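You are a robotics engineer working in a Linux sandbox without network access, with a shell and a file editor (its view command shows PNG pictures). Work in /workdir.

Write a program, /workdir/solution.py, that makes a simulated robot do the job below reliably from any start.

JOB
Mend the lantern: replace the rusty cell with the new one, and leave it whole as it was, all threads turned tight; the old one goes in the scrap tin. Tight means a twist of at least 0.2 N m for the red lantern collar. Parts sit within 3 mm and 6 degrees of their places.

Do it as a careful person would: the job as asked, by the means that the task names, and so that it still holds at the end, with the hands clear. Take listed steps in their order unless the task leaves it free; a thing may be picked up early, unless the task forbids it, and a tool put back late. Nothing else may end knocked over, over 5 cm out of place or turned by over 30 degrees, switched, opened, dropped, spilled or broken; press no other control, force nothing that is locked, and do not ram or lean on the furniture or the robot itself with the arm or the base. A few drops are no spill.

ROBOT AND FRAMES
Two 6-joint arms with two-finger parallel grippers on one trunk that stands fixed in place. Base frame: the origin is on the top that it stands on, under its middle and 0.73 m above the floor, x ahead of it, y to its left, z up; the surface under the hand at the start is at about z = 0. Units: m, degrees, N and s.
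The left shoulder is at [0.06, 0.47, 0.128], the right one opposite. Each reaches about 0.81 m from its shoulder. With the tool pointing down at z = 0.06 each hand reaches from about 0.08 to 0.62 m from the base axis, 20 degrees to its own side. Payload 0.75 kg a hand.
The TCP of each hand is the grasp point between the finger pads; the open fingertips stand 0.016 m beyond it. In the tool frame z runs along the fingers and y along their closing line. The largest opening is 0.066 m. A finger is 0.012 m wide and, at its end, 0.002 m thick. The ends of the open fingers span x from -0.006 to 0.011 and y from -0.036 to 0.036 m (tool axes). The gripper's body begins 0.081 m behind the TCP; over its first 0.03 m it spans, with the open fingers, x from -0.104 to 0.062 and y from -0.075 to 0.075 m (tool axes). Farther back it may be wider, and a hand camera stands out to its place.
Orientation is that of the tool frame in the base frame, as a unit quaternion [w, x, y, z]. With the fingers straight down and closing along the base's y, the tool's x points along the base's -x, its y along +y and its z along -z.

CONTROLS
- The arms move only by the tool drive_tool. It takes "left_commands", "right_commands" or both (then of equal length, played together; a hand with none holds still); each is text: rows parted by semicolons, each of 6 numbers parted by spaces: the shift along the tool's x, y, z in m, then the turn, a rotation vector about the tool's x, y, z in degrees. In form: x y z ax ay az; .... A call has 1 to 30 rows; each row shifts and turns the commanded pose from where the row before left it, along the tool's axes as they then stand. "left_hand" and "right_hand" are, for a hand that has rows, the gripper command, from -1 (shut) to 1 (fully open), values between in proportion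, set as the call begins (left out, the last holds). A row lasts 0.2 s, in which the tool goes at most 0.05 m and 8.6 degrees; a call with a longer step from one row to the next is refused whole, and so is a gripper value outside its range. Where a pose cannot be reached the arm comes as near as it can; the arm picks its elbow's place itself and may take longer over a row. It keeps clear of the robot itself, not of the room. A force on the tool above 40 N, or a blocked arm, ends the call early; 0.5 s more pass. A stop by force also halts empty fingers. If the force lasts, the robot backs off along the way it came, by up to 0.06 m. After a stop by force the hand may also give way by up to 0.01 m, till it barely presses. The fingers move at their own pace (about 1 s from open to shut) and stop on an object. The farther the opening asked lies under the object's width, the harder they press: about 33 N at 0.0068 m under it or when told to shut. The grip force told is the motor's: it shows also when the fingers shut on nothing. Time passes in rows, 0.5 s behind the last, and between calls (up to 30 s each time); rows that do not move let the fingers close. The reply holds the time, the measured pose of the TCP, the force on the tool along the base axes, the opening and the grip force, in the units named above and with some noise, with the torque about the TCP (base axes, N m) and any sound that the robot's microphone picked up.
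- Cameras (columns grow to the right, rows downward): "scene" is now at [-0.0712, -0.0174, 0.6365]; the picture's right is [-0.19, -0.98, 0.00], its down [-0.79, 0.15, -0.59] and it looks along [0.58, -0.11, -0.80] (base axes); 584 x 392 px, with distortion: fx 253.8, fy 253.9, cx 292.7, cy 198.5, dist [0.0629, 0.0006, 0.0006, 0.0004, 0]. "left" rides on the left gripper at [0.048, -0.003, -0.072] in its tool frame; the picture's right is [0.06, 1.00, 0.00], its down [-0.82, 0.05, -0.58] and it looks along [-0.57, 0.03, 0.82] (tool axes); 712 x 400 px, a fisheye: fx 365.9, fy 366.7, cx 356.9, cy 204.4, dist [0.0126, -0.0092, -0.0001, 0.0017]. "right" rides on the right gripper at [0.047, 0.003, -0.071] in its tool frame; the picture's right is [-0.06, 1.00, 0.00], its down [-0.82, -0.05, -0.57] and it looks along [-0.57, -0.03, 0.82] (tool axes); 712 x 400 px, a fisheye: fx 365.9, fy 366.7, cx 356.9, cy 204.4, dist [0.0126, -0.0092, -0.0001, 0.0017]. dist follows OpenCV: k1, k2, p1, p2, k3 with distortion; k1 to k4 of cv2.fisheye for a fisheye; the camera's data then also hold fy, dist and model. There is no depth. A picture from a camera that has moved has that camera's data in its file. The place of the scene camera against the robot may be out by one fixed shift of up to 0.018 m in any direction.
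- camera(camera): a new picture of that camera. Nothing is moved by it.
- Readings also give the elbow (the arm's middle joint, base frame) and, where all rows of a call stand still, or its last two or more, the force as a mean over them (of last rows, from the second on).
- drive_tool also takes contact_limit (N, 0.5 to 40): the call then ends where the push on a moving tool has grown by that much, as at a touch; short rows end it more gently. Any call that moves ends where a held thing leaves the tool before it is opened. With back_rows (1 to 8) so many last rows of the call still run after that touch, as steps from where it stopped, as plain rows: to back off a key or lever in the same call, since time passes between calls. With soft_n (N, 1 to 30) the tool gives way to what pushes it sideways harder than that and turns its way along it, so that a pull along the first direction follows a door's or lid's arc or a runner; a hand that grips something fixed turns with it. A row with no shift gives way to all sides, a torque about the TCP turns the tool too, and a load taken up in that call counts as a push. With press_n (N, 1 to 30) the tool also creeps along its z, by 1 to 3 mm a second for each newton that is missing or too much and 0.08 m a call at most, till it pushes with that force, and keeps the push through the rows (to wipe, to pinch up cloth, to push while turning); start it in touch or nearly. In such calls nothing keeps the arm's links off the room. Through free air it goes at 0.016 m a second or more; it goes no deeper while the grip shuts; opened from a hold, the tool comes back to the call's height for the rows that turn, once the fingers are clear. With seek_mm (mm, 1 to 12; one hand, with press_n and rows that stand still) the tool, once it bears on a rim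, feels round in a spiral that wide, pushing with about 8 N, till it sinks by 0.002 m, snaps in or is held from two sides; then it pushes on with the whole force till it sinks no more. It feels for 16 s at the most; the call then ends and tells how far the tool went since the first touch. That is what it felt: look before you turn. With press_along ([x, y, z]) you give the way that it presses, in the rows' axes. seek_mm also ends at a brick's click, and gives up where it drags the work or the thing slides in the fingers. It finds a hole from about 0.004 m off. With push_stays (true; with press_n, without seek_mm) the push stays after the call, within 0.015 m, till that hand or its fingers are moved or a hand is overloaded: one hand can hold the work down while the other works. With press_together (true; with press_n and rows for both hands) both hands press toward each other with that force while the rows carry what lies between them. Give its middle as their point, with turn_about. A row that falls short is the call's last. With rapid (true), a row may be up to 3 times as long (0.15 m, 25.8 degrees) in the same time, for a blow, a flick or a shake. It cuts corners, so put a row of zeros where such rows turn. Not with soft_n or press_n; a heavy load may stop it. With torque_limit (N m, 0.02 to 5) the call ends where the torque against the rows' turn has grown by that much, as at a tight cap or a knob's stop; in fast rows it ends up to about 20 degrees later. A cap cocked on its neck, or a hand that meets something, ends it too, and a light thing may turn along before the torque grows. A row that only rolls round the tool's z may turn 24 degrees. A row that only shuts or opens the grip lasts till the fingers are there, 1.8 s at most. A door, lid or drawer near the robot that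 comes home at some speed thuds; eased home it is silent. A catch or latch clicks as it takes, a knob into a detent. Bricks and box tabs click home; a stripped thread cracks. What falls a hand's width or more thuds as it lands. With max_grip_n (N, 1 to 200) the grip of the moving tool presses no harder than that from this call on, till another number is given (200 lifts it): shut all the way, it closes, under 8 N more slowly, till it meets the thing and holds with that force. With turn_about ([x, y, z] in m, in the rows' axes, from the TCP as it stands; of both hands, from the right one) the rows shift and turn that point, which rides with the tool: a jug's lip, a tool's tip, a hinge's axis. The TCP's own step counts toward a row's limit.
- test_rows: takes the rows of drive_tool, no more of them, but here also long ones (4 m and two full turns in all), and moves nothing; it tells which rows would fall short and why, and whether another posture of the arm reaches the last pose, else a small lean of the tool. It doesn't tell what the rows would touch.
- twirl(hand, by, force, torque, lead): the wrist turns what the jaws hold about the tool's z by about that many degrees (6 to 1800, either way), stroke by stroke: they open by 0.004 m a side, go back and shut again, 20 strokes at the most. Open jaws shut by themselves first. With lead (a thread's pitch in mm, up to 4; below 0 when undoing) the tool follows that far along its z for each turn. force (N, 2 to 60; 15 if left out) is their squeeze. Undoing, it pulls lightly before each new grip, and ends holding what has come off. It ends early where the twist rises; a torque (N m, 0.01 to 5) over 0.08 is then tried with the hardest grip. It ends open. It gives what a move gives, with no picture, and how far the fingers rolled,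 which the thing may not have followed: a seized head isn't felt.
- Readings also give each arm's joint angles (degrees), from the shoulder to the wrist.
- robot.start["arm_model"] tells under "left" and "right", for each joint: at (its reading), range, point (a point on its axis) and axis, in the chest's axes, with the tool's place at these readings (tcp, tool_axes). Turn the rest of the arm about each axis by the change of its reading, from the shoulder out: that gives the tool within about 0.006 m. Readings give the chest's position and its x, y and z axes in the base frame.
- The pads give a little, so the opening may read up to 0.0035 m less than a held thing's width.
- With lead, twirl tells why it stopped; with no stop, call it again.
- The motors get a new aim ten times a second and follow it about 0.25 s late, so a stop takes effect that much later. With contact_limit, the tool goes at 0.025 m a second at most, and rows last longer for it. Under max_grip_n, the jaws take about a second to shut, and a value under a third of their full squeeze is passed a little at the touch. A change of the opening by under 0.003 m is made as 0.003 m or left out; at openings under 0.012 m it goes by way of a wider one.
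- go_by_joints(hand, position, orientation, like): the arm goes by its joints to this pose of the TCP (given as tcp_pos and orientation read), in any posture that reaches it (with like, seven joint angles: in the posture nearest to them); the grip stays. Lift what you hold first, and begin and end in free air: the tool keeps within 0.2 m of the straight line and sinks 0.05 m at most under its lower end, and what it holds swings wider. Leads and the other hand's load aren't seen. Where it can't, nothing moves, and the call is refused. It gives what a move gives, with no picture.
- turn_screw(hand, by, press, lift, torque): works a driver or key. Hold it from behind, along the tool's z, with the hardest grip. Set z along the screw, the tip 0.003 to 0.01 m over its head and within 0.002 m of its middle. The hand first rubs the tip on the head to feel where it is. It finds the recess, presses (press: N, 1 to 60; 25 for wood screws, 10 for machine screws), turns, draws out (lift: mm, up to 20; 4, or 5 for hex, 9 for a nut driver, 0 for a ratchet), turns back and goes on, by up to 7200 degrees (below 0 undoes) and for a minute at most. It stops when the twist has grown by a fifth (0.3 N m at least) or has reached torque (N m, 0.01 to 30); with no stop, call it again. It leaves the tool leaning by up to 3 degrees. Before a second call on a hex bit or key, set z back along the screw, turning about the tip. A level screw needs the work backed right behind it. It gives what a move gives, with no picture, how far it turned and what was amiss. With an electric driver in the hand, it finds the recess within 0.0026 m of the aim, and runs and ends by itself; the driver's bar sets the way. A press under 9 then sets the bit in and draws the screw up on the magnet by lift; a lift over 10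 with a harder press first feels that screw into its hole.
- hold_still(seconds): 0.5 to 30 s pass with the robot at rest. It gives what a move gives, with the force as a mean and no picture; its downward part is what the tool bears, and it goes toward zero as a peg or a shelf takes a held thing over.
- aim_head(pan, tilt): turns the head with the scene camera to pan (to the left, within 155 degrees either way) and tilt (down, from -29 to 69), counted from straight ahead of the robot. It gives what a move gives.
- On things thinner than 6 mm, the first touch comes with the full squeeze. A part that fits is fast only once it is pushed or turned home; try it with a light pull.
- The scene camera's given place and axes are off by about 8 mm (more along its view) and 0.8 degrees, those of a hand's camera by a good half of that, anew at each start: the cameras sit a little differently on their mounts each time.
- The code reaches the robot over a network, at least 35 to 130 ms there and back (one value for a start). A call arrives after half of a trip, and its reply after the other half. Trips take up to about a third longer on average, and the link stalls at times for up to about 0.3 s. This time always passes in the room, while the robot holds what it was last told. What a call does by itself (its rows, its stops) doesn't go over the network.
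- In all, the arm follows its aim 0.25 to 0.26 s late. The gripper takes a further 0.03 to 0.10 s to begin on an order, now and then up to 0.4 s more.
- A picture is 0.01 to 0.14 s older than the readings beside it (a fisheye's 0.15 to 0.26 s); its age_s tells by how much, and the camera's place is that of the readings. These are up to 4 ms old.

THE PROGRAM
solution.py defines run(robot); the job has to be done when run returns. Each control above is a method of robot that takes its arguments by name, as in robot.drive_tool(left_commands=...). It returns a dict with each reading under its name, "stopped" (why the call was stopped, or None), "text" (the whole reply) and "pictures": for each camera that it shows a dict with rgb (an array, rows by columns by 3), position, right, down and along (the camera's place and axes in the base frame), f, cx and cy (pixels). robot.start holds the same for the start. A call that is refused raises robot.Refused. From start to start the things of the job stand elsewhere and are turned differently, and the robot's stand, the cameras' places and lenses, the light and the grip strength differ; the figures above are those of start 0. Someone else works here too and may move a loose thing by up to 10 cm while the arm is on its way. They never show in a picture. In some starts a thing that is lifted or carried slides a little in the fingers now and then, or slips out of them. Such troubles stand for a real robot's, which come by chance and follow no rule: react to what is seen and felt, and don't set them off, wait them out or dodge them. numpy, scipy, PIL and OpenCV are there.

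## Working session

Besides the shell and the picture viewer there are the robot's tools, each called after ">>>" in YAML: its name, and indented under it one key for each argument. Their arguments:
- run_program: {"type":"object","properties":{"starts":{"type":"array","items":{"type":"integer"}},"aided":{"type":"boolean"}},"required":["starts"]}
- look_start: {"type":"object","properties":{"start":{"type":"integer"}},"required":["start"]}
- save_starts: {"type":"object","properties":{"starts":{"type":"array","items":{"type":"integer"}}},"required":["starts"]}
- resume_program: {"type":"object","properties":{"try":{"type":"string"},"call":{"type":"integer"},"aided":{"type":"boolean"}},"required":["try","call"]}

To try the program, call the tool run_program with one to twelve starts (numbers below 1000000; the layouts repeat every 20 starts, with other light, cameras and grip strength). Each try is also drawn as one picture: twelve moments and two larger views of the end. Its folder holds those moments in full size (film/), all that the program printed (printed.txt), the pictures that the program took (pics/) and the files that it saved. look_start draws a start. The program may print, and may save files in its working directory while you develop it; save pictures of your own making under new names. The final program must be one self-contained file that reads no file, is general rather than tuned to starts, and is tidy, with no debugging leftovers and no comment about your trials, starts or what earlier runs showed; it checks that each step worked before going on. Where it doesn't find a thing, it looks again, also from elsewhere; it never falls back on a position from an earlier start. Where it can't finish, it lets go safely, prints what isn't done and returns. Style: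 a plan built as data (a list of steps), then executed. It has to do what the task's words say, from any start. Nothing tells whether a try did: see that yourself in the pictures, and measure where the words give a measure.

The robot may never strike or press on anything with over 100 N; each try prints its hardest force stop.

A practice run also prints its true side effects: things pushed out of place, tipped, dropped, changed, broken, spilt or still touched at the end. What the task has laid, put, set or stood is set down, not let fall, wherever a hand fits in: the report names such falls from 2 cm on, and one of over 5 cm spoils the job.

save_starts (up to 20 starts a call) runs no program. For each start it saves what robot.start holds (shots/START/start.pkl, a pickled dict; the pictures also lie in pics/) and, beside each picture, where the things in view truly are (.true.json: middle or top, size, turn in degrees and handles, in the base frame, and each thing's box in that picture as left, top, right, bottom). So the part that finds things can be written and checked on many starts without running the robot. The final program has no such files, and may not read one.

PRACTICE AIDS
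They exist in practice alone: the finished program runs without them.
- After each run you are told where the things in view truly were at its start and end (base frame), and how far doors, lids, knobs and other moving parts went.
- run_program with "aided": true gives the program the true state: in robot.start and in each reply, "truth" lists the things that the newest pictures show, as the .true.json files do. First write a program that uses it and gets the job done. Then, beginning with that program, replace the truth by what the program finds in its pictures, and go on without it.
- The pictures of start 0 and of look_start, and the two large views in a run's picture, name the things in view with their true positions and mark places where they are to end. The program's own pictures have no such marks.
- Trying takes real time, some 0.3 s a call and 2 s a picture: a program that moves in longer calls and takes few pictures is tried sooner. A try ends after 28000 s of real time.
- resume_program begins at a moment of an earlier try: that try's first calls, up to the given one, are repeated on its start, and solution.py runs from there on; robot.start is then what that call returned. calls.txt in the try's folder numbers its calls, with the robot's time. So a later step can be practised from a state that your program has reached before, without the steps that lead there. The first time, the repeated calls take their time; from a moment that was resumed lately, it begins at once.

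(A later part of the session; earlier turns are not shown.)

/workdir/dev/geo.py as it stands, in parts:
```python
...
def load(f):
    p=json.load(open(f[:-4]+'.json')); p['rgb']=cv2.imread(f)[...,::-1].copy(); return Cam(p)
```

```bash
cd /workdir; mkdir -p src; cat > src/10_base.py <<'E'
import cv2
import numpy as np
from scipy.optimize import least_squares
from scipy.spatial.transform import Rotation

UP = np.array([0.0, 0.0, 1.0])
TOOL_DOWN = np.diag([-1.0, 1.0, -1.0])
MAX_OPENING = 0.066


class Trouble(Exception):
    """A step cannot be finished."""


# ---------------------------------------------------------------- geometry

def rotation(vector):
    return cv2.Rodrigues(np.asarray(vector, float))[0]


def rotation_vector(matrix):
    return Rotation.from_matrix(matrix).as_rotvec()


def about_z(angle):
    return rotation([0.0, 0.0, angle])


def unit(v):
    return v / (np.linalg.norm(v, axis=-1, keepdims=True) + 1e-12)


def at_height(point, z):
    return np.array([point[0], point[1], z])


def gap(a, b):
    return float(np.hypot(a[0] - b[0], a[1] - b[1]))


def bearing(a, b):
    return float(np.arctan2(b[1] - a[1], b[0] - a[0]))


def wrapped(angle, period=2 * np.pi):
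    return (angle + period / 2) % period - period / 2


class Pose:
    """A rigid frame: axes R (as columns) and origin p."""

    def __init__(self, R, p):
        self.R, self.p = np.asarray(R, float), np.asarray(p, float)

    def __matmul__(self, other):
        return Pose(self.R @ other.R, self.R @ other.p + self.p)

    def inverse(self):
        return Pose(self.R.T, -self.R.T @ self.p)

    def apply(self, points):
        return np.asarray(points) @ self.R.T + self.p

    def local(self, points):
        return (np.asarray(points) - self.p) @ self.R

    def shifted(self, shift):
        return Pose(self.R, self.p + shift)

    def nudged(self, x):
        """Shifted by x[:3] and turned about its origin by x[3:], both in the parent's axes."""
        return Pose(rotation(x[3:6]) @ self.R, self.p + x[:3])

    def error_to(self, other):
        return np.r_[other.p - self.p, rotation_vector(other.R @ self.R.T)]


def hand_pose(point, yaw, lean=0.0, roll=0.0):
    """Fingers down, the camera looking towards yaw, the fingertips leaning that way by lean."""
    return Pose(about_z(yaw) @ rotation([0, -lean, 0]) @ rotation([roll, 0, 0]) @ TOOL_DOWN, point)


def yaw_of(pose):
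    return float(np.arctan2(-pose.R[0, 1], pose.R[1, 1]))


# ---------------------------------------------------------------- pictures

class View:
    """A picture with its lens and its camera's pose."""

    def __init__(self, data):
        self.rgb = np.asarray(data["rgb"], np.float32)
        self.f = np.array([data["f"], data.get("fy", data["f"])])
        self.centre = np.array([data["cx"], data["cy"]])
        self.k = np.r_[data.get("dist", []), np.zeros(5)]
        self.fisheye = data.get("model") == "fisheye"
        u, _, v = np.linalg.svd(np.array([data["right"], data["down"], data["along"]], float).T)
        self.pose = Pose(u @ v, data["position"])
        self.joints = None
        self.opening = None

    def pixels(self, points, pose=None):
        x, y, z = np.moveaxis((pose or self.pose).local(points), -1, 0)
        k = self.k
        if self.fisheye:
            r = np.hypot(x, y) + 1e-12
            t = np.arctan2(r, z)
            s = np.minimum(t * t, 2.5)
            scale = t * (1 + s * (k[0] + s * (k[1] + s * (k[2] + s * k[3])))) / r
        else:
            z = np.maximum(z, 1e-3)
            s = (x * x + y * y) / (z * z)
            scale = (1 + s * (k[0] + s * k[1])) / z
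        return np.stack([x * scale, y * scale], -1) * self.f + self.centre

    def rays(self, pixels):
        q = (np.asarray(pixels, float) - self.centre) / self.f
        d = np.linalg.norm(q, axis=-1, keepdims=True) + 1e-12
        t, k = d, self.k
        for _ in range(8):
            s = t * t
            t = d / (1 + s * (k[0] + s * (k[1] + self.fisheye * s * (k[2] + s * k[3]))))
        t = t if self.fisheye else np.arctan(t)
        return np.concatenate([q / d * np.sin(t), np.cos(t)], -1) @ self.pose.R.T

    def on_plane(self, pixels, z):
        rays = self.rays(pixels)
        return self.pose.p + rays * (z - self.pose.p[2]) / np.minimum(rays[..., 2:], -1e-3)

    def inside(self, pixels, margin=4):
        size = np.array(self.rgb.shape[1::-1])
        return np.all((pixels >= margin) & (pixels <= size - 1 - margin), axis=-1)


def sample(image, pixels):
    """The image's values at these (fractional) pixels."""
    flat = np.asarray(pixels, np.float32).reshape(-1, 2)
    count = len(flat)
    flat = np.concatenate([flat, np.zeros((1024 - count % 1024, 2), np.float32)]).reshape(-1, 1024, 2)
    values = cv2.remap(image, flat, None, cv2.INTER_LINEAR, borderMode=cv2.BORDER_REPLICATE)
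    return values.reshape(-1, *image.shape[2:])[:count].reshape(*np.shape(pixels)[:-1], *image.shape[2:])


def redness(rgb):
    return (rgb[..., 0] - rgb[..., 1]) / (rgb.sum(-1) + 30)


def blueness(rgb):
    return (rgb[..., 2] - rgb[..., 0]) / (rgb.sum(-1) + 30)


def ramp(value, low, high):
    return np.clip((value - low) / (high - low), 0, 1)


def image_normals(view, pose, points, tangents):
    """Pixels of a contour, and its normals there (to the right of the tangents' way)."""
    pixels = view.pixels(points, pose)
    along = unit(view.pixels(points + 1e-4 * unit(tangents), pose) - pixels)
    return pixels, np.stack([along[:, 1], -along[:, 0]], -1)


def find_edges(view, pixels, normals, reach, rate):
    """Seeks along each normal the step that rate(inner colour, outer colour) likes best."""
    steps = np.arange(-reach - 2, reach + 2.01, 0.5)
    profile = sample(view.rgb, pixels[:, None] + normals[:, None] * steps[:, None])
    slope = np.linalg.norm(profile[:, 6:-2] - profile[:, 2:-6], axis=-1)
    steps = steps[4:-4]
    merit = rate(profile[:, :-8], profile[:, 8:]) * np.sqrt(slope) * np.exp(-0.5 * (steps / (reach + 1)) ** 2)
    found = pixels + normals * steps[merit.argmax(1), None]
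    fine = np.arange(-2.5, 2.51, 0.5)
    for _ in range(2):
        profile = sample(view.rgb, found[:, None] + normals[:, None] * fine[:, None])
        profile = profile - profile[:, :1]
        rise = profile[:, -1:]
        share = np.clip((profile * rise).sum(-1) / ((rise * rise).sum(-1) + 1), 0, 1)
        found = found + normals * (2.5 - 0.25 * (share[:, 1:] + share[:, :-1]).sum(1))[:, None]
    return found, (merit.max(1) > 1.0) & view.inside(found)


def solve(residuals, start, scale):
    """Robust least squares; residuals are in standard deviations."""
    return least_squares(residuals, start, loss="soft_l1", x_scale=scale, max_nfev=25).x

E
cat > src/20_arm.py <<'E'

# ---------------------------------------------------------------- arms

JOINTS = [0, 1, 3, 4, 5, 6]
OFFSET_SPREAD = np.radians([1.0, 0.8, 0.8, 2.0, 2.0, 2.0])
FRICTION_BAND = np.radians([0.22, 0.6, 0.45, 0.2, 0.3, 0.25])


class Arm:
    """One arm: its kinematics, its calibration, and motion that allows for joint friction."""

    def __init__(self, robot, side):
        self.robot, self.side = robot, side
        start = robot.start
        model, chest = start["arm_model"][side], np.array(start["chest position"])
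        self.home_joints = np.radians(model["at"])[JOINTS]
        self.limits = np.radians(model["range"])[JOINTS]
        self.pivots = np.array(model["point"])[JOINTS] + chest
        self.axes = unit(np.array(model["axis"])[JOINTS])
        u, _, v = np.linalg.svd(np.array(model["tool_axes"]).T)
        self.home = Pose(u @ v, np.array(model["tcp"]) + chest)
        self.shoulder = self.pivots[1]
        self.offsets = np.zeros(6)
        self.band = FRICTION_BAND.copy()
        self.slack = np.zeros(6)
        self.read(start)
        self.given_mount = self.pose.inverse() @ View(start["pictures"][side]).pose
        self.mount = self.given_mount
        self.command = self.joints.copy()

    def chain(self, joints):
        """The tool's pose and the Jacobian at these joint angles."""
        R, t, pivots, axes = np.eye(3), np.zeros(3), [], []
        for pivot, axis, angle in zip(self.pivots, self.axes, joints - self.home_joints):
            pivots.append(R @ pivot + t)
            axes.append(R @ axis)
            turn = rotation(axis * angle)
            t, R = t + R @ (pivot - turn @ pivot), R @ turn
        pose = Pose(R, t) @ self.home
        return pose, np.vstack([np.cross(axes, pose.p - np.array(pivots)).T, np.array(axes).T])

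    def forward(self, joints):
        return self.chain(joints)[0]

    def inverse(self, pose, seed):
        """Joint readings at which the tool truly has this pose, or None."""
        joints = seed + self.offsets
        for _ in range(40):
            now, jacobian = self.chain(joints)
            error = now.error_to(pose)
            if np.abs(error).max() < 1e-5:
                joints = joints - self.offsets
                within = (joints > self.limits[:, 0] + 0.04) & (joints < self.limits[:, 1] - 0.04)
                return joints if within.all() else None
            step = np.linalg.solve(jacobian.T @ jacobian + 1e-6 * np.eye(6), jacobian.T @ error)
            joints = joints + step * min(1.0, 0.4 / np.abs(step).max())
        return None

    def reaches(self, pose):
        """Whether the pose lies well within reach, in the usual elbow-up posture."""
        heading = bearing(self.shoulder, pose.p)
        seed = self.home_joints.copy()
        seed[1:5] = np.radians([10, 80, 0, 90])
        for joint, wanted in ((0, heading), (5, yaw_of(pose))):
            now, jacobian = self.chain(seed)
            has = bearing(self.shoulder, now.p) if joint == 0 else yaw_of(now)
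            seed[joint] += wrapped(wanted - has) * np.sign(jacobian[5, joint])
        seed[5] = wrapped(seed[5])
        joints = self.inverse(pose, seed)
        return joints is not None and joints[2] > np.radians(20)

    @property
    def pose(self):
        """The tool's true pose."""
        return self.forward(self.joints + self.offsets)

    def read(self, reply):
        """Takes a reply's readings; the TCP's position sharpens the rounded joint angles."""
        side = self.side
        joints = np.radians(reply[side + "_joint angles"])[JOINTS]
        pose, jacobian = self.chain(joints)
        lever = jacobian[:3]
        miss = np.array(reply[side + "_tcp_pos"]) - pose.p
        self.joints = joints + lever.T @ np.linalg.solve(lever @ lever.T + 0.06 * np.eye(3), miss)
        self.opening = reply[side + "_gripper_width"]
        self.squeeze = reply[side + "_gripper_force"]
        self.force = np.array(reply[side + "_force"])
        self.moment = np.array(reply[side + "_moment"])
        self.reply = reply

    def call(self, control, **arguments):
        self.read(getattr(self.robot, control)(**arguments))
        return self.reply

    def send(self, commands, opening=None, **options):
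        """Drives the commanded pose through these joint angles, one row each."""
        if opening is not None:
            options[self.side + "_hand"] = float(np.clip(2 * opening / MAX_OPENING - 1, -1, 1))
        poses = [self.forward(joints) for joints in [self.command, *commands]]
        steps = [a.inverse() @ b for a, b in zip(poses, poses[1:])]
        rows = [" ".join(f"{v:.5f}" for v in np.r_[s.p, np.degrees(rotation_vector(s.R))]) for s in steps]
        reply = self.call("drive_tool", **{self.side + "_commands": ";".join(rows)}, **options)
        self.command = commands[-1]
        if reply["stopped"]:
            self.forget_command()
        return reply

    def forget_command(self):
        self.command, self.slack = self.joints.copy(), np.zeros(6)

    def path(self, goal, stride, swing=0.11):
        """Joint readings along the straight way to the goal."""
        start = self.pose
        error = start.error_to(goal)
        count = int(max(1, np.ceil(np.linalg.norm(error[:3]) / stride), np.ceil(np.linalg.norm(error[3:]) / swing)))
        joints, way = self.joints, []
        for i in range(1, count + 1):
            joints = self.inverse(start.nudged(error * i / count), joints)
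            if joints is None:
                raise Trouble(f"the {self.side} arm cannot reach {goal.p.round(3)}")
            way.append(joints)
        return way

    def follow(self, way, **options):
        """Runs along a path in free air, leading each joint by its friction band."""
        for first in range(0, len(way), 28):
            before, command, slack = self.joints, self.command, self.slack
            rest = command - before - slack
            commands, last, lead = [], before, slack
            for joints in way[first:first + 28]:
                step = joints - last
                lead = np.where(np.abs(step) > 5e-4, 0.85 * self.band * np.sign(step), 0.8 * lead)
                if not commands and len(way) > 1:
                    commands.append(last + rest + lead)
                commands.append(joints + rest + lead)
                last = joints
            reply = self.send(commands, **options)
            if reply["stopped"]:
                return reply
            moved = self.joints - before
            slack = np.clip(self.command - self.joints - rest, -self.band, self.band)
            sliding = (moved * lead > 0) & (np.abs(moved) > 2e-3) & (np.abs(step) > 5e-4)
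            self.slack = np.where(sliding, 0.85 * self.band * np.sign(moved), slack)
        return reply

    def move(self, goal, stride=0.03, within=None, **options):
        """Goes straight to a true pose; with within (m), corrects until it is that near."""
        for _ in range(8):
            reply = self.follow(self.path(goal, stride), **options)
            if reply["stopped"]:
                raise Trouble(f"the {self.side} arm was stopped: {reply['stopped']}")
            error = self.pose.error_to(goal)
            if within is None or np.linalg.norm(error * [1, 1, 0.5, 0.06, 0.06, 0.02]) < within:
                break
            options = {}

    def set_opening(self, opening, **options):
        self.send([self.command] * 3, opening=opening, **options)

    def look(self):
        """A picture from the hand's camera, taken at rest, with its true pose."""
        self.call("hold_still", seconds=0.5)
        view = View(self.robot.camera(camera=self.side)["pictures"][self.side])
        view.joints, view.opening = self.joints, self.opening
        view.pose = self.pose @ self.mount
        return view

E
cat > src/30_calib.py <<'E'

# ---------------------------------------------------------------- calibration

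# Outer, end and inner edge of the +y finger (tool frame, y counted from its pad).
FINGER_EDGES = 1e-3 * np.array([[[8.4, 2.0, 16.0], [13.9, 14.3, -12.0]],
                                [[5.9, -0.4, 16.3], [-5.9, 0.5, 15.5]],
                                [[-1.7, 0.0, 16.0], [-23.9, 6.2, -45.0]]])
FOOT_HALF, FOOT_TOP, FRAME_TOP, SCREW_HALF, SCREW_RADIUS = 0.046, 0.0355, 0.011, 0.057, 0.0035
CORNERS = np.array([[1, 1], [-1, 1], [-1, -1], [1, -1]], float)
SCREWS = np.c_[CORNERS * SCREW_HALF, np.full(4, FRAME_TOP)]
LANTERN_TOP = 0.124


def finger_contour(opening):
    """Points and tangents of both fingers' outlines; the normals will point off the fingers."""
    points, tangents = [], []
    for (a, b), count, way in zip(FINGER_EDGES, (12, 4, 14), (1, -1, -1)):
        ends = (0.2, 0.8) if count == 4 else (0.1, 1.0)
        points.append(a + np.linspace(*ends, count)[:, None] * (b - a) + [0, opening / 2, 0])
        tangents.append(np.tile(way * (b - a), (count, 1)))
    points, tangents = np.vstack(points), np.vstack(tangents)
    return np.vstack([points, points * [1, -1, 1]]), np.vstack([tangents, tangents * [-1, 1, -1]])


def finger_step(inner, outer):
    return ramp(inner.max(-1), 95, 70) * ramp(outer.max(-1) - inner.max(-1), 20, 50)


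def see_fingers(view, mount, reach):
    """A function that tells how far a camera mount misses the fingers in this picture."""
    points, tangents = finger_contour(view.opening)
    pixels, normals = image_normals(view, mount, points, tangents)
    found, good = find_edges(view, pixels, normals, reach, finger_step)
    return lambda pose: ((view.pixels(points[good], pose) - found[good]) * normals[good]).sum(1)


def mount_prior(given, mount):
    error = given.error_to(mount)
    return np.r_[error[:3] @ given.R / [0.004, 0.004, 0.008], error[3:] / 0.005]


def fit_mount(view, given):
    """Where the camera sits on the gripper, from the fingers' outlines."""
    points, tangents = finger_contour(view.opening)
    normals = image_normals(view, given, points, tangents)[1]
    bright = cv2.GaussianBlur(ramp(view.rgb.max(2), 55, 95), (0, 0), 3)
    side = np.arange(-0.015, 0.0151, 0.0015)
    shifts = np.stack(np.meshgrid(side, side, np.arange(-0.026, 0.027, 0.002)), -1).reshape(-1, 3) @ given.R.T
    pixels = view.pixels(points - shifts[:, None], given)
    contrast = (sample(bright, pixels + 5 * normals) - sample(bright, pixels - 5 * normals)).sum(1)
    mount = given.shifted(shifts[contrast.argmax()])
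    for reach in (10, 5, 3):
        misses = see_fingers(view, mount, reach)
        mount = mount.nudged(solve(lambda x: np.r_[misses(mount.nudged(x)) / 0.5,
                                                   mount_prior(given, mount.nudged(x))], np.zeros(6), 1e-3))
    return mount if (np.abs(misses(mount)) < 1.5).sum() > 36 else None


def behind_cylinder(eye, points, radius, bottom, top):
    """Which points an upright cylinder round the origin hides from the eye."""
    line = points[:, None] + (eye - points)[:, None] * np.linspace(0.01, 0.9, 50)[:, None]
    return ((np.hypot(line[..., 0], line[..., 1]) < radius) & (line[..., 2] > bottom) & (line[..., 2] < top)).any(1)


def red_step(inner, outer):
    return ramp(redness(inner), 0.2, 0.3) * ramp(redness(inner) - redness(outer), 0.05, 0.2) \
        * ramp(outer.sum(-1) - inner.sum(-1), -30, 10)


def see_foot(view, camera, reach):
    """Misses of the red foot's outline, as a function of the camera's pose in the lantern's frame."""
    points, tangents = [], []
    for a, b in zip(CORNERS * FOOT_HALF, np.roll(CORNERS, -1, 0) * FOOT_HALF):
        facing = camera.p[:2] @ unit(a + b) - FOOT_HALF
        if -0.005 < facing < 0.2 * camera.p[2]:
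            continue
        line = a + np.linspace(0.08, 0.92, 14)[:, None] * (b - a)
        points.append(np.c_[line * 1.025, np.full(14, FRAME_TOP - 0.001)] if facing > 0
                      else np.c_[line, np.full(14, FOOT_TOP - 0.002)])
        tangents.append(np.tile(np.r_[a - b, 0], (14, 1)))
    points, tangents = np.vstack(points), np.vstack(tangents)
    pixels, normals = image_normals(view, camera, points, tangents)
    found, good = find_edges(view, pixels, normals, reach, red_step)
    good &= ~behind_cylinder(camera.p, points, 0.031, FOOT_TOP, LANTERN_TOP)
    return lambda pose: ((view.pixels(points[good], pose) - found[good]) * normals[good]).sum(1)


def find_screw(view, camera, screw):
    """The pixel of a screw head's middle: a colourless disc in the wooden frame."""
    side = np.linspace(-3.6, 3.6, 49) * SCREW_RADIUS
    grid = np.stack([*np.meshgrid(side, side), np.zeros((49, 49))], -1)
    radius = np.linalg.norm(grid, axis=-1) / SCREW_RADIUS
    middle = screw.copy()
    for attempt in range(4):
        pixels = view.pixels(middle + grid, camera)
        rgb = sample(view.rgb, pixels)
        tint = rgb[..., 0] - rgb[..., 2]
        wood = np.median(tint[(radius > 1.4) & (radius < 1.9)])
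        if attempt == 0:
            discs = cv2.GaussianBlur(tint, (0, 0), 4) - cv2.GaussianBlur(tint, (0, 0), 8)
            middle += grid.reshape(-1, 3)[np.where(radius < 1.5, discs, np.inf).argmin()]
            continue
        depth = wood - np.percentile(tint[radius < 1.5], 15)
        if depth < 18 or not view.inside(pixels[radius < 1.6], 0).all():
            return None
        loss = (wood - tint) / depth
        weight = ramp(loss, 0.3, 0.7) * (radius < 1.6)
        middle += (weight[..., None] * grid).sum((0, 1)) / weight.sum()
    if (loss[(radius > 1.35) & (radius < 1.75)] > 0.6).mean() > 0.08 or (loss[radius < 0.7] > 0.5).mean() < 0.8:
        return None
    return view.pixels(middle, camera)


def see_screws(view, camera):
    """Misses of the frame's screws, as a function of the camera's pose in the lantern's frame."""
    hidden = behind_cylinder(camera.p, SCREWS, 0.032, FOOT_TOP, LANTERN_TOP)
    seen = [(screw, find_screw(view, camera, screw)) for screw in SCREWS[~hidden]]
    points = np.array([screw for screw, pixel in seen if pixel is not None]).reshape(-1, 3)
    found = np.array([pixel for _, pixel in seen if pixel is not None]).reshape(-1, 2)
    return lambda pose: (view.pixels(points, pose) - found).ravel()


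def match_foot(view, near):
    """The foot's rough pose: the red square that best fits the picture near this point."""
    side = np.arange(-0.14, 0.1401, 0.002)
    grid = np.stack([*np.meshgrid(near[0] + side, near[1] + side), np.full((len(side),) * 2, 0.03)], -1)
    pixels = view.pixels(grid)
    rgb = sample(view.rgb, pixels)
    red = (ramp(redness(rgb), 0.2, 0.3) * view.inside(pixels)).astype(np.float32)
    best, patch = (0.0, None), np.stack(np.meshgrid(*[np.arange(-35, 36) * 0.002] * 2), -1)
    for yaw in np.radians(np.arange(-45, 45, 5)):
        size = np.abs(patch @ about_z(yaw)[:2, :2]).max(-1)
        square = (size < FOOT_HALF) * 1.0 - (size > FOOT_HALF + 0.004) * (size < FOOT_HALF + 0.016)
        fit = cv2.matchTemplate(red, square.astype(np.float32), cv2.TM_CCORR) / (square > 0).sum()
        row, column = np.unravel_index(fit.argmax(), fit.shape)
        if fit.max() > best[0]:
            best = (fit.max(), Pose(about_z(yaw), at_height(grid[row + 35, column + 35], 0.0)))
    return best[1] if best[0] > 0.45 else None


def fit_camera(view, lantern):
    """The camera's pose in the lantern's frame from this picture alone, or None."""
    rough = match_foot(view, lantern.p)
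    if rough is None:
        return None
    start = camera = Pose(lantern.R, rough.p).inverse() @ view.pose
    for reach in (14, 9, 5, 3):
        foot, screws = see_foot(view, camera, reach), see_screws(view, camera)

        def misses(x):
            pose = camera.nudged(x)
            return np.r_[foot(pose), screws(pose) * (2 if reach < 9 else 0.3), start.error_to(pose) / np.repeat([0.015, 0.06], 3)]
        camera = camera.nudged(solve(misses, np.zeros(6), 1e-3))
    return camera if (np.abs(foot(camera)) < 1.5).sum() > 12 else None


def calibrate(arm, views, cameras, lantern, lantern_known):
    """Fits joint offsets, camera mount and lantern pose to the screws, foot and fingers in the views.

    Returns the lantern's pose, the number of screws that agree, and their mean miss in pixels."""
    for _ in range(2):
        screws = [see_screws(view, camera) for view, camera in zip(views, cameras)]
        feet = [see_foot(view, camera, 3) for view, camera in zip(views, cameras)]
        fingers = [see_fingers(view, arm.mount, 3) for view in views]

        def unpack(x):
            offsets, mount = arm.offsets + x[:6], arm.mount.nudged(x[6:12])
            frame = lantern.nudged([x[12], x[13], 0, 0, 0, x[14]])
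            return offsets, mount, frame, [frame.inverse() @ arm.forward(v.joints + offsets) @ mount for v in views]

        def misses(x):
            offsets, mount, frame, poses = unpack(x)
            return np.concatenate([offsets / OFFSET_SPREAD, mount_prior(arm.given_mount, mount),
                                   x[12:] / (1e-4 if lantern_known else 0.1)]
                                  + [m(pose) / 0.3 for m, pose in zip(screws, poses)]
                                  + [m(pose) / 3.0 for m, pose in zip(feet, poses)]
                                  + [m(mount) / len(views) ** 0.5 for m in fingers])
        arm.offsets, arm.mount, lantern, cameras = unpack(solve(misses, np.zeros(15), 1e-3))
    for view, camera in zip(views, cameras):
        view.pose = lantern @ camera
    miss = np.linalg.norm(np.concatenate([m(c) for m, c in zip(screws, cameras)]).reshape(-1, 2), axis=1)
    return lantern, int((miss < 1.5).sum()), float(np.minimum(miss, 3).sum() / max(len(miss), 1))

E
cat > dev/rec.py <<'E'

import pickle, time
np.set_printoptions(precision=4, suppress=True, linewidth=200)
class Rec:
    def __init__(s, robot):
        s._r=robot; s.start=robot.start; s.Refused=robot.Refused; s.log=[]; s.f=open('notes.txt','w'); s.last=robot.start
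    def __getattr__(s, name):
        def f(**k):
            r=getattr(s._r,name)(**k)
            s.log.append((name,k,r))
            if 'clock' in r: s.last=r
            extra=[l for l in r['text'].split('\n') if l and not l.startswith(('clock','left','right','chest','head pan','taken'))]
            if extra or r['stopped']: s.note('   [%s]'%name,r['stopped'],extra)
            return r
        return f
    def note(s,*a): print('#%d t%.0f'%(len(s.log),s.last['clock']),*a,file=s.f,flush=True)
    def dump(s,extra=None): pickle.dump((s.start,s.log,extra),open('log.pkl','wb'))
def truth(r,name):
    for t in (r['truth']['things'] if isinstance(r['truth'],dict) else r['truth']):
        if t['name']==name and 'centre' in t: return t
def mm(v): return (np.asarray(v)*1000).round(1)
def dg(v): return np.degrees(v).round(2)
E
cat > dev/e4.py <<'E'
SURVEY=[(0,0,0,0.045,0.17),(50,0,0,0.04,0.17),(50,0,0,0.09,0.22),(0,20,15,0.09,0.18),(-50,0,0,0.04,0.17),(-50,-12,-15,0.02,0.19),(0,0,0,0.1,0.16),(-10,0,0,0.02,0.2),
 (0,10,-15,0.07,0.17),(90,0,0,0.05,0.17),(30,-15,0,0.0,0.17),(-30,25,0,0.11,0.15)]
def survey(rb,arm,lantern,known,poses):
    views,cams=[],[]
    base=bearing(arm.shoulder,lantern.p)
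    for yaw,lean,roll,back,z in poses:
        yaw=base+np.radians(yaw); lean=np.radians(lean); roll=np.radians(roll)
        for extra in range(0,40,5):
            R=rotation(np.radians(extra)*np.array([np.sin(base),-np.cos(base),0]))
            g=hand_pose([0,0,0],yaw,lean,roll); g.p=about_z(yaw)@[-back,-np.tan(roll)*(z-.03),z]
            g=Pose(R@g.R,lantern.p+R@g.p)
            if arm.reaches(g): break
        arm.move(g); rb.note('view',extra,mm(arm.pose.error_to(g)[:3]),dg(arm.pose.error_to(g)[3:]))
        v=arm.look()
        if not views:
            arm.mount=fit_mount(v,arm.given_mount); v.pose=arm.pose@arm.mount
            if not known: lantern=match_foot(v,lantern.p)
        c=fit_camera(v,lantern)
        if c is None: rb.note('no fit'); continue
        views.append(v);cams.append(c)
    t=time.time();lantern,n,m=calibrate(arm,views,cams,lantern,known)
    rb.note('calib',n,m,dg(arm.offsets),mm(arm.mount.p),mm(lantern.p),dg(rotation_vector(lantern.R)),time.time()-t)
    return lantern,views
def run(robot):
    rb=Rec(robot); rng=np.random.default_rng(0)
    try:
        left,right=Arm(rb,'left'),Arm(rb,'right')
        L=np.array(truth(robot.start,'red lantern collar')['centre']); L[2]=0
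        right.move(hand_pose([0.22,-0.3,0.22],0.5))
        lantern,views=survey(rb,left,Pose(np.eye(3),L),False,SURVEY)
        yaw=bearing(left.shoulder,L)
        for i in range(12):
            g=hand_pose(lantern.p+[0,0,0.17]+rng.normal(0,.008,3),yaw)
            out=[]
            for k in range(4):
                left.move(g); e=left.pose.error_to(g); out.append(str(mm(e[:3]))+' %.1f'%np.degrees(np.linalg.norm(e[3:5])))
            rb.note(*out)
        left.move(hand_pose([0.22,0.33,0.22],-0.5))
        survey(rb,right,lantern,True,[s for s in SURVEY if abs(s[0])<60])
    finally: rb.dump()
E
cat src/[123]*.py dev/rec.py dev/e4.py > solution.py; python3 - <<'E'
import sys,pickle,time;sys.path.insert(0,'.')
from solution import *
class R: pass
for s in (0,6,8,5):
    r=R();r.start=pickle.load(open(f'shots/{s}/start.pkl','rb'))
    for h in ('left','right'):
        a=Arm(r,h);v=View(r.start['pictures'][h]);v.opening=.066;t=time.time();m=fit_mount(v,a.given_mount);print(mm(m.p),time.time()-t,[a.reaches(hand_pose([.33,.01,.17],y)) for y in (-3,-2,-1,0,1,2,3)])
st,log=pickle.load(open('runs/004_start6/log.pkl','rb'));r.start=st;a=Arm(r,'left');L=Pose(np.eye(3),[.28,.11,0]);views=[];cams=[]
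for n,k,q in log[:80]:
    if n!='camera': a.read(q);continue
    v=View(q['pictures']['left']);v.joints=a.joints;v.opening=.066
    if not views: a.mount=fit_mount(v,a.given_mount)
    v.pose=a.pose@a.mount
    if not views: L=match_foot(v,L.p);print(L.p,rotation_vector(L.R))
    c=fit_camera(v,L);views.append(v);cams.append(c)
t=time.time();L,n,m=calibrate(a,views,cams,L,False);print(n,m,dg(a.offsets),mm(a.mount.p),mm(L.p),dg(rotation_vector(L.R)),time.time()-t)
E
```

```text
[ 47.8  -4.6 -78.8] 0.1323413848876953 [np.True_, np.True_, np.True_, np.True_, np.True_, False, np.True_]
[ 49.    1.9 -75.9] 0.09166288375854492 [np.True_, False, np.True_, np.True_, np.True_, np.True_, np.True_]
[ 59.7  -4.4 -76.4] 0.08191442489624023 [np.True_, np.True_, np.True_, np.True_, np.True_, False, np.True_]
[ 41.5  -2.2 -62.4] 0.0750877857208252 [np.True_, False, np.True_, np.True_, np.True_, np.True_, np.True_]
[ 48.3  -4.8 -69.2] 0.08233451843261719 [np.True_, np.True_, np.True_, np.True_, np.True_, False, np.True_]
[ 47.7   4.1 -65.3] 0.0798635482788086 [np.True_, False, np.True_, np.True_, np.True_, np.True_, np.True_]
[ 48.2  -3.1 -72.8] 0.07950377464294434 [np.True_, np.True_, np.True_, np.True_, np.True_, False, np.True_]
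[ 49.9   1.3 -74.1] 0.08000588417053223 [np.True_, False, np.True_, np.True_, np.True_, np.True_, np.True_]
[0.272 0.118 0.   ] [0. 0. 0.]Traceback (most recent call last):
  File "<stdin>", line 16, in <module>
  File "/workdir/solution.py", line 514, in calibrate
    screws = [see_screws(view, camera) for view, camera in zip(views, cameras)]
              ~~~~~~~~~~^^^^^^^^^^^^^^
  File "/workdir/solution.py", line 468, in see_screws
    hidden = behind_cylinder(camera.p, SCREWS, 0.032, FOOT_TOP, LANTERN_TOP)
                             ^^^^^^^^
AttributeError: 'NoneType' object has no attribute 'p'
```

```bash
cd /workdir; sed -i "s/(to the right of the tangents' way)/(to the left of the tangents' way)/" src/10_base.py; cat > dev/t1.py <<'E'
import sys,pickle,time;sys.path.insert(0,'.')
from solution import *
class R: pass
r=R()
st,log=pickle.load(open('runs/004_start6/log.pkl','rb'));r.start=st;a=Arm(r,'left');L=Pose(np.eye(3),[.28,.11,0]);views=[];cams=[]
for n,k,q in log[:80]:
    if n!='camera': a.read(q);continue
    v=View(q['pictures']['left']);v.joints=a.joints;v.opening=.066
    if not views: a.mount=fit_mount(v,a.given_mount)
    v.pose=a.pose@a.mount
    if not views: L=match_foot(v,L.p);print(L.p,rotation_vector(L.R))
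    c=fit_camera(v,L)
    if c is None: print('none',match_foot(v,L.p));continue
    print(len(see_foot(v,c,3)(c)),see_screws(v,c)(c).round(1))
    views.append(v);cams.append(c)
t=time.time();L,n,m=calibrate(a,views,cams,L,False);print(n,m,dg(a.offsets),mm(a.mount.p),mm(L.p),dg(rotation_vector(L.R)),time.time()-t)
E
python3 dev/t1.py
```

```text
[0.272 0.118 0.   ] [0. 0. 0.]
none <solution.Pose object at 0x7ffad211f170>
[0.274 0.118 0.   ] [0. 0. 0.]
none <solution.Pose object at 0x7ffad211fd10>
[0.274 0.118 0.   ] [0. 0. 0.]
none <solution.Pose object at 0x7ffad211f5f0>
[0.274 0.12  0.   ] [0. 0. 0.]
22 [ 0.6  0.1 -0.2 -0.2 -0.   0.2]
none <solution.Pose object at 0x7ffad211e810>
none <solution.Pose object at 0x7ffad211eab0>
none <solution.Pose object at 0x7ffad211e870>
27 [ 0.1  0.1  0.1 -0.2 -0.   0.2]
35 [ 0.3 -0.1 -0.  -1.3 -0.  -1.5]
33 [ 0.1 -0.   0.3 -1.1]
33 [ 0.  -0.1 -0.1 -1.1  0.3 -1.5]
27 [ 0.   0.1  0.2 -0.2 -0.1  0.1]
none <solution.Pose object at 0x7ffad211f710>
none <solution.Pose object at 0x7ffad211d730>
none <solution.Pose object at 0x7ffad211db50>
none <solution.Pose object at 0x7ffad211e150>
none <solution.Pose object at 0x7ffad211e0f0>
none <solution.Pose object at 0x7ffad211f170>
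none <solution.Pose object at 0x7ffad211d730>
none <solution.Pose object at 0x7ffad1e8d4f0>
none <solution.Pose object at 0x7ffad1e8cf50>
none <solution.Pose object at 0x7ffad1e8c2f0>
none <solution.Pose object at 0x7ffad1e8df10>
none <solution.Pose object at 0x7ffad1e8cb30>
none <solution.Pose object at 0x7ffad1e8d010>
none <solution.Pose object at 0x7ffad1e8d5b0>
18 0.29278007619381835 [ 0.01 -0.04 -0.07 -2.34 -1.36 -0.31] [ 59.4  -3.9 -76.7] [291.5 114.7   0. ] [0.   0.   2.07] 0.5496876239776611
```

```bash
cd /workdir; python3 - <<'E'
s=open('src/30_calib.py').read()
s=s.replace("""        facing = camera.p[:2] @ unit(a + b) - FOOT_HALF
        if -0.005 < facing < 0.2 * camera.p[2]:
            continue
""","""        facing = camera.p[:2] @ unit(a + b) > FOOT_HALF + 0.03 * camera.p[2]
""").replace("if facing > 0\n","if facing\n")
open('src/30_calib.py','w').write(s)
E
cat src/[123]*.py dev/rec.py dev/e4.py > solution.py; python3 dev/t1.py
```

```text
[0.272 0.118 0.   ] [0. 0. 0.]
31 [-1.8  2.9 -3.6  0.8 -0.2 -1.3]
30 [-1.5  5.  -3.5  4.4  0.4 -0.3]
29 [ 0.3  7.7 -0.1  5.3  0.1  0.1]
30 [2.1 6.  0.1 5.7 0.3 0.4]
32 [ 0.3  8.1 -0.1  5.6 -0.   0. ]
28 [-1.6  5.9 -1.7  4.2  0.2 -0.2]
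31 [-1.4  2.6 -3.7  0.8 -0.1 -1.2]
31 [ 0.3  0.  -0.1 -1.3 -0.3 -1.1]
34 [ 0.2 -0.1  0.  -1.3 -0.  -1.5]
34 [ 0.1 -0.   0.3 -1.1]
33 [ 0.1 -0.1 -0.2 -1.2  0.3 -1.4]
26 [ 0.1  0.1  0.  -1.2 -0.4 -1. ]
32 [-1.7  2.1 -4.   1.  -0.1 -1.1]
34 [-2.   2.2 -3.7  0.9 -0.1 -1.3]
34 [-1.3  1.8 -3.8  0.7 -0.  -1.1]
33 [-2.2  2.3 -4.2  1.1 -0.  -1.3]
35 [-2.   1.6 -3.9  0.7 -0.  -1.2]
33 [-1.5  3.2 -3.3  0.7 -0.2 -1.3]
34 [-1.6  2.  -4.1  0.8 -0.1 -1.2]
34 [-1.8  2.1 -4.1  1.  -0.1 -1.3]
34 [-1.5  2.4 -3.9  0.9 -0.1 -1.3]
35 [-1.6  2.  -3.7  0.7 -0.1 -1.3]
33 [-1.7  2.5 -3.6  0.7 -0.1 -1.2]
31 [-1.6  2.6 -3.6  1.  -0.2 -1.2]
32 [-1.9  2.1 -4.   1.  -0.1 -1.1]
31 [-1.3  3.1 -3.6  0.9 -0.1 -1.5]
77 0.35141245810677096 [-0.    0.13 -0.28 -2.09 -1.57 -2.23] [ 59.4  -4.  -76.7] [290.6 110.8   0. ] [0.  0.  0.2] 2.187382936477661
```

```bash
cd /workdir; python3 - <<'E'
s=open('src/30_calib.py').read()
s=s.replace("""            return np.r_[foot(pose), screws(pose) * (2 if reach < 9 else 0.3), start.error_to(pose) / np.repeat([0.015, 0.06], 3)]""",
"""            return np.r_[foot(pose) / 3, screws(pose) / (0.5 if reach < 9 else 3),
                         start.error_to(pose) / np.repeat([0.015, 0.04], 3)]""")
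s=s.replace("(np.abs(foot(camera)) < 1.5).sum() > 12","(np.abs(foot(camera)) < 2.5).sum() > 10")
open('src/30_calib.py','w').write(s)
E
cat src/[123]*.py dev/rec.py dev/e4.py > solution.py; python3 dev/t1.py | tail -22 | cut -c1-150
```

```text
15 [-0.2  0.3 -0.2 -0.1  0.  -0. ]
34 [-0.5  0.4 -0.7  0.1 -0.1 -0.1]
26 [-0.   0.1 -0.1 -0.3 -0.  -0.1]
33 [ 0.   0.  -0.1 -0.2  0.  -0.3]
34 [-0.   0.1  0.  -0.3 -0.1 -0.1]
33 [-0.   0.  -0.1 -0.2  0.1 -0.3]
26 [-0.   0.1 -0.  -0.3 -0.  -0.1]
34 [-0.4  0.4 -0.7  0.1 -0.1 -0.1]
33 [-0.6  0.4 -0.6  0.  -0.1 -0.1]
33 [-0.5  0.4 -0.6  0.  -0.1 -0.1]
33 [-0.6  0.5 -0.7  0.  -0.1 -0.1]
34 [-0.6  0.4 -0.7 -0.  -0.  -0.1]
32 [-0.6  0.5 -0.5 -0.  -0.  -0.1]
34 [-0.5  0.4 -0.7 -0.  -0.1 -0.1]
34 [-0.4  0.4 -0.7  0.1 -0.1 -0.1]
33 [-0.4  0.4 -0.6  0.1 -0.1 -0.1]
34 [-0.5  0.4 -0.6  0.  -0.1 -0.1]
33 [-0.6  0.5 -0.6 -0.  -0.1 -0.1]
34 [-0.5  0.4 -0.7  0.1 -0.1 -0.1]
34 [-0.5  0.4 -0.6  0.  -0.1 -0.1]
33 [-0.5  0.4 -0.7  0.1 -0.1 -0.1]
77 0.35094486714999656 [ 0.    0.13 -0.28 -2.09 -1.56 -2.23] [ 59.4  -4.  -76.7] [290.6 110.8   0. ] [0.   0.   0.19] 1.706723690032959
```

>>> run_program:
  starts: [0,6,8]
  aided: true

```text
start 0: the program ran to its end; ended at 122 s after 119 calls; force stops 0; side effects: none; picture: runs/005_start0/film.png
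truly, at the start (base frame, m): cell middle [0.319, 0.05, 0.035], turned 66.0 degrees; white light head middle [0.33, 0.16, 0.085], turned -90.0 degrees; silver reflector middle [0.33, 0.16, 0.09], turned -90.0 degrees; clear lantern globe middle [0.33, 0.16, 0.092], turned -90.0 degrees; red lantern collar middle [0.33, 0.16, 0.059], turned -90.0 degrees; scrap tin top [0.349, -0.082, 0.004], turned -166.0 degrees; scrap tin middle [0.349, -0.082, 0.02], turned -166.0 degrees; red lantern foot middle [0.329, 0.16, 0.028], turned -90.0 degrees; leaflet middle [0.554, 0.165, 0.133], turned -88.0 degrees; porcelain fuse cover middle [0.38, -0.36, 0.016], turned -86.0 degrees; red cartridge fuse middle [0.275, -0.368, 0.011], turned -86.0 degrees
truly, at the end (base frame, m): cell middle [0.319, 0.05, 0.035], turned 66.0 degrees; white light head middle [0.33, 0.16, 0.085], turned -90.0 degrees; silver reflector middle [0.33, 0.16, 0.09], turned -90.0 degrees; clear lantern globe middle [0.33, 0.16, 0.092], turned -90.0 degrees; red lantern collar middle [0.33, 0.16, 0.059], turned -90.0 degrees; scrap tin top [0.349, -0.082, 0.004], turned -166.0 degrees; red lantern foot middle [0.329, 0.16, 0.028], turned -90.0 degrees; scrap tin middle [0.349, -0.082, 0.02], turned -166.0 degrees; leaflet middle [0.554, 0.165, 0.133], turned -88.0 degrees

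start 6: the program ran to its end; ended at 132 s after 119 calls; force stops 0; side effects: none; picture: runs/005_start6/film.png
truly, at the start (base frame, m): cell middle [0.366, -0.09, 0.035], turned 52.0 degrees; white light head middle [0.28, 0.11, 0.085], turned -90.0 degrees; silver reflector middle [0.28, 0.11, 0.09], turned -90.0 degrees; clear lantern globe middle [0.28, 0.11, 0.092], turned -90.0 degrees; red lantern collar middle [0.28, 0.11, 0.059], turned -90.0 degrees; scrap tin top [0.162, -0.064, 0.004], turned 26.0 degrees; leaflet middle [0.547, 0.201, 0.133], turned -94.0 degrees; red lantern foot middle [0.279, 0.11, 0.028], turned -90.0 degrees; scrap tin middle [0.162, -0.064, 0.02], turned 26.0 degrees; brown switch dome middle [0.44, -0.385, 0.013], turned -90.0 degrees; porcelain fuse cover middle [0.33, -0.41, 0.016], turned -86.0 degrees; red cartridge fuse middle [0.225, -0.418, 0.011], turned -86.0 degrees
truly, at the end (base frame, m): cell middle [0.366, -0.09, 0.035], turned 52.0 degrees; white light head middle [0.28, 0.11, 0.085], turned -90.0 degrees; silver reflector middle [0.28, 0.11, 0.09], turned -90.0 degrees; clear lantern globe middle [0.28, 0.11, 0.092], turned -90.0 degrees; red lantern collar middle [0.28, 0.11, 0.059], turned -90.0 degrees; scrap tin top [0.162, -0.064, 0.004], turned 26.0 degrees; red lantern foot middle [0.279, 0.11, 0.028], turned -90.0 degrees; scrap tin middle [0.162, -0.064, 0.02], turned 26.0 degrees; leaflet middle [0.547, 0.201, 0.133], turned -94.0 degrees

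start 8: the program ran to its end; ended at 128 s after 119 calls; force stops 0; side effects: none; picture: runs/005_start8/film.png
truly, at the start (base frame, m): cell middle [0.246, -0.037, 0.035], turned 122.0 degrees; white light head middle [0.33, 0.01, 0.085], turned -90.0 degrees; silver reflector middle [0.33, 0.01, 0.09], turned -90.0 degrees; clear lantern globe middle [0.33, 0.01, 0.092], turned -90.0 degrees; red lantern collar middle [0.33, 0.01, 0.059], turned -90.0 degrees; scrap tin top [0.292, -0.229, 0.004], turned -176.0 degrees; red lantern foot middle [0.329, 0.01, 0.028], turned -90.0 degrees; scrap tin middle [0.292, -0.229, 0.02], turned -176.0 degrees; leaflet middle [0.59, -0.006, 0.133], turned -70.0 degrees
truly, at the end (base frame, m): cell middle [0.246, -0.037, 0.035], turned 122.0 degrees; white light head middle [0.33, 0.01, 0.085], turned -90.0 degrees; silver reflector middle [0.33, 0.01, 0.09], turned -90.0 degrees; clear lantern globe middle [0.33, 0.01, 0.092], turned -90.0 degrees; red lantern collar middle [0.33, 0.01, 0.059], turned -90.0 degrees; scrap tin top [0.292, -0.229, 0.004], turned -176.0 degrees; red lantern foot middle [0.329, 0.01, 0.028], turned -90.0 degrees; scrap tin middle [0.292, -0.229, 0.02], turned -176.0 degrees; leaflet middle [0.59, -0.006, 0.133], turned -70.0 degrees
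```

```bash
cd /workdir; cat runs/005_start0/notes.txt; grep -v view runs/005_start6/notes.txt;  grep -v view runs/005_start8/notes.txt
```

```text
#2 t5 view 0 [-0.1  1.7 -0.7] [-0.23  0.2  -0.26]
#5 t9 view 0 [ 0.6 -2.3  1.9] [-0.38 -0.11  0.32]
#8 t12 view 0 [-0.9 -1.1  1.6] [0.23 0.04 0.11]
#11 t15 view 0 [ 0.3  1.8 -1.7] [ 0.1   0.26 -0.23]
#14 t19 view 0 [-1.8 -1.   0.2] [ 0.51 -0.52 -0.11]
#17 t22 view 0 [-0.1  0.3 -0.1] [-0.3   0.53 -0.29]
#20 t26 view 0 [ 2.  -1.1  0.6] [0.07 0.05 0.41]
#23 t28 view 0 [-0.3 -0.1  1. ] [-0.33 -0.3   0.  ]
#26 t31 view 0 [-2.1  0.5 -0.9] [ 0.04  0.26 -0.04]
#29 t36 view 0 [ 1.9 -1.2 -1.2] [0.05 0.18 0.04]
#32 t40 view 0 [-1.5 -0.1  0.4] [ 0.12 -0.13 -0.27]
#35 t44 view 0 [ 1.2  1.  -0.5] [0.05 0.42 0.06]
#37 t45 calib 29 0.6338753213572199 [ 0.   -1.11  1.23 -0.94  0.63  3.41] [ 47.5  -4.5 -79.7] [325.7 163.1   0. ] [0.   0.   0.19] 0.9451479911804199
#41 t50 [ 1.  -2.   2.6] 0.9 [-1.9  0.5 -2.1] 0.2 [-0.4 -0.4  1.3] 0.2 [ 0.7 -0.6  0.9] 0.4
#45 t54 [0.9 1.9 0.9] 0.4 [-1.5 -1.8 -0. ] 0.4 [0.9 1.8 1.5] 0.1 [0.7 0.1 1.2] 0.2
#49 t57 [-1.6  0.2  1.4] 0.2 [0.8 0.1 2.1] 0.5 [-0.8 -0.5  0.6] 0.0 [ 0.8 -0.  -0.5] 0.2
#53 t60 [0.7 0.4 0.7] 0.2 [-0.8 -1.1 -0.1] 0.0 [-0.5 -0.8 -0.2] 0.0 [-0.1  0.1 -0.8] 0.2
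#57 t63 [ 1.7  2.3 -1.6] 0.2 [-1.8 -2.1 -0.3] 0.1 [ 0.8 -0.5 -0.1] 0.2 [-0.2 -0.2 -0.2] 0.2
#61 t66 [ 0.2 -1.1 -1.3] 0.1 [-0.4  0.8 -0.2] 0.1 [-0.3  0.6  0. ] 0.1 [ 0.3 -0.1  0.9] 0.2
#65 t69 [-1.6  0.1  1.7] 0.1 [ 0.9 -0.6  0.3] 0.1 [ 0.9 -0.1 -1.2] 0.0 [ 0.2  0.6 -1.4] 0.1
#69 t72 [ 0.6 -0.  -1.3] 0.1 [-0.5  1.3 -1.4] 0.4 [-1.2 -0.6 -0.4] 0.2 [1.6 0.4 0.6] 0.2
#73 t75 [-0.6  0.4  1.3] 0.4 [-0.4 -0.7 -0.1] 0.2 [ 0.3 -0.1 -0.7] 0.2 [ 0.1  0.5 -2.3] 0.0
#77 t78 [-0.8  0.4  1.8] 0.1 [ 0.2 -0.7  1. ] 0.4 [-0.5 -0.1 -0.7] 0.2 [ 0.2 -0.8  0.9] 0.1
#81 t81 [ 0.7 -1.4  0.5] 0.3 [-1.   0.7 -2.6] 0.3 [ 0.3 -0.2  1.2] 0.1 [ 0.8 -0.7 -1.1] 0.2
#85 t84 [ 0.2  0.1 -2.3] 0.2 [-1.1  0.3 -0.6] 0.2 [-0.2 -0.2  1.6] 0.1 [0.  0.3 0. ] 0.1
#87 t90 view 15 [ 4.3 -1.8  4.6] [ 0.64 -0.25 -0.13]
#90 t93 view 20 [ 0.4  3.3 10.2] [ 0.83 -0.31  0.22]
#93 t96 view 15 [-1.3  1.1  5.3] [ 0.71 -0.43 -0.14]
#96 t100 view 0 [ 0.3 -1.3  0.5] [-0.11 -0.11 -0.23]
#99 t104 view 20 [ 3.  -1.1 -5.9] [-0.31  0.51 -0.43]
#102 t106 view 35 [-0.3  0.2 -2.1] [-0.39  0.1  -0.2 ]
#105 t109 view 5 [-0.8  0.9 -0.7] [-0.26 -0.4   0.22]
#108 t112 view 20 [ 0.2 -1.5  6.8] [ 0.77 -0.25 -0.29]
#111 t114 view 5 [ 5.5  0.3 -6.6] [-0.82  0.18 -0.35]
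#114 t117 view 30 [-7.4 -1.5  7.7] [ 0.63 -0.34  0.43]
#117 t121 view 0 [ 3.9 -2.2 -0.6] [ 0.2   0.34 -0.55]
#119 t122 calib 22 1.0388745944238365 [ 1.53 -0.41  0.56 -0.95 -2.56 -1.19] [ 48.8   1.1 -76.7] [326.  165.1   0. ] [0.   0.   0.19] 1.0963473320007324
#37 t48 calib 34 0.6113759491986528 [ 0.   -0.79  1.08 -2.14 -2.3  -1.65] [ 59.4  -3.9 -77.2] [288.9 114.2   0. ] [0.   0.   0.74] 0.8015010356903076
#41 t54 [ 2.  -0.5  0.3] 0.4 [-2.2  1.   0.2] 0.2 [0.4 0.3 2.6] 0.2 [-1.  -1.1 -1.4] 0.4
#45 t58 [ 0.  -0.7  0.3] 0.4 [ 0.4  0.4 -0.5] 0.1 [-0.4  0.3 -1.1] 0.2 [-0.3  0.3  2.7] 0.1
#49 t61 [ 0.4 -0.1  1.2] 0.1 [ 0.5  0.5 -1.2] 0.2 [0.1 0.1 0.3] 0.1 [ 0.  -0.4 -0.8] 0.1
#53 t64 [1.2 1.3 1.3] 0.1 [-1.9 -0.4  0.5] 0.1 [-0.7  0.2  0.2] 0.0 [1.  0.2 0.3] 0.1
#57 t68 [-0.4 -0.7  0.3] 0.4 [0.7 0.2 0.4] 0.3 [ 0.6 -0.6 -0.8] 0.3 [-0.7  0.5 -2.7] 0.3
#61 t71 [ 0.2 -1.6  0.2] 0.2 [ 0.2  0.3 -0.9] 0.3 [-1.2 -0.7  1. ] 0.3 [1.3 0.8 1.3] 0.3
#65 t74 [-2.4  0.4  0.7] 0.1 [ 2.   0.9 -0.4] 0.1 [-0.4 -1.2 -0.3] 0.1 [ 0.  -0.6 -1.1] 0.2
#69 t78 [ 1.3 -0.4 -1.5] 0.3 [-0.2  0.1  0.2] 0.1 [-0.7  0.4 -0.4] 0.0 [-1.1  0.6  0.5] 0.3
#73 t81 [0.1 0.2 2.7] 0.3 [-0.1 -0.2  0.2] 0.4 [0.1 0.4 0.6] 0.1 [ 0.4 -0.5  0.3] 0.1
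#77 t84 [ 2.2  1.1 -1.1] 0.1 [-1.9 -0.5 -0.7] 0.3 [-0.6 -1.3 -2. ] 0.1 [ 0.2  0.5 -0.1] 0.4
#81 t88 [-0.1  0.5  0.7] 0.3 [0.4 0.1 1.1] 0.1 [ 0.2 -1.1  0.5] 0.4 [ 0.2  1.5 -1.5] 0.3
#85 t91 [-0.8  0.1 -3. ] 0.5 [ 0.2 -0.5 -0. ] 0.1 [-0.8  0.6 -0.3] 0.1 [ 0.1 -0.1  1.8] 0.2
#119 t132 calib 22 0.9223926577826628 [-0.14  0.27  0.24 -1.45 -1.35  0.68] [ 41.2  -2.  -62.5] [288.6 112.1   0. ] [0.   0.   0.74] 0.9982893466949463
#37 t46 calib 29 0.5352712737675598 [ 0.   -0.34  0.67 -2.62 -0.92 -0.96] [ 48.2  -4.7 -69.6] [338.1  13.8   0. ] [0.   0.   0.67] 0.7519402503967285
#41 t52 [ 1.7  1.2 -2.3] 0.2 [-2.5 -0.7 -0.6] 0.1 [1.6 1.1 3.5] 0.4 [-1.4 -1.1  2.6] 0.4
#45 t55 [ 1.8  0.7 -2.7] 0.4 [-2.2 -1.1 -0.5] 0.1 [1.  1.4 2.6] 0.3 [ 0.7 -0.2 -3.4] 0.2
#49 t58 [-1.4 -0.9 10.7] 0.8 [2.9 0.7 0.4] 0.4 [-3.  -0.9 -0.1] 0.5 [ 1.7  1.  -3.1] 0.3
#53 t61 [ 2.6  0.4 -4.9] 0.4 [-5.  -1.2 -1.8] 0.4 [2.2 1.5 2.4] 0.3 [-2. -1.  2.] 0.2
#57 t64 [3.  0.2 5.4] 0.8 [-2.2 -0.5 -0.7] 0.3 [ 1.2 -0.7 -0.1] 0.1 [-0.6 -0.2 -5.1] 0.5
#61 t68 [-1.9 -1.9 -4.8] 0.7 [ 2.7  1.6 -1.1] 0.2 [-1.5 -0.2  0.7] 0.3 [0.6 0.1 0.3] 0.3
#65 t71 [-3.  -0.8  6.9] 0.6 [ 3.6  1.9 -0.1] 0.1 [-2.3 -1.  -1.1] 0.3 [ 2.2  0.8 -5. ] 0.4
#69 t74 [-2.1 -1.7 -1.8] 0.3 [ 1.2  1.4 -1.5] 0.4 [-1.6 -0.7  2. ] 0.3 [ 0.5  0.3 -2.5] 0.1
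#73 t77 [-0.8 -0.3 10. ] 0.7 [ 1.1 -0.3  0.6] 0.4 [-1.5  1.5 -2.5] 0.9 [ 1.2 -1.  -2.4] 0.2
#77 t81 [3.8 0.9 4.8] 0.7 [-3.6 -0.7 -2.1] 0.5 [ 1.7  0.8 -0.4] 0.1 [-0.3 -2.  -0.4] 0.4
#81 t84 [-0.3  0.9  1.5] 0.4 [-0.4 -1.5  0.4] 0.3 [ 0.2  0.6 -1.3] 0.3 [-0.5 -1.4 -1.9] 0.2
#85 t87 [-1.7 -1.5 -5.7] 0.9 [ 1.1  3.  -1. ] 0.0 [-1.5 -0.6  7.6] 0.4 [ 1.4  0.2 -3.9] 0.1
#119 t127 calib 22 0.845413457743649 [-0.8  -0.45  0.67  1.34 -1.28 -1.87] [ 47.5   4.  -65.4] [336.1  13.1   0. ] [0.   0.   0.67] 0.9240431785583496
```

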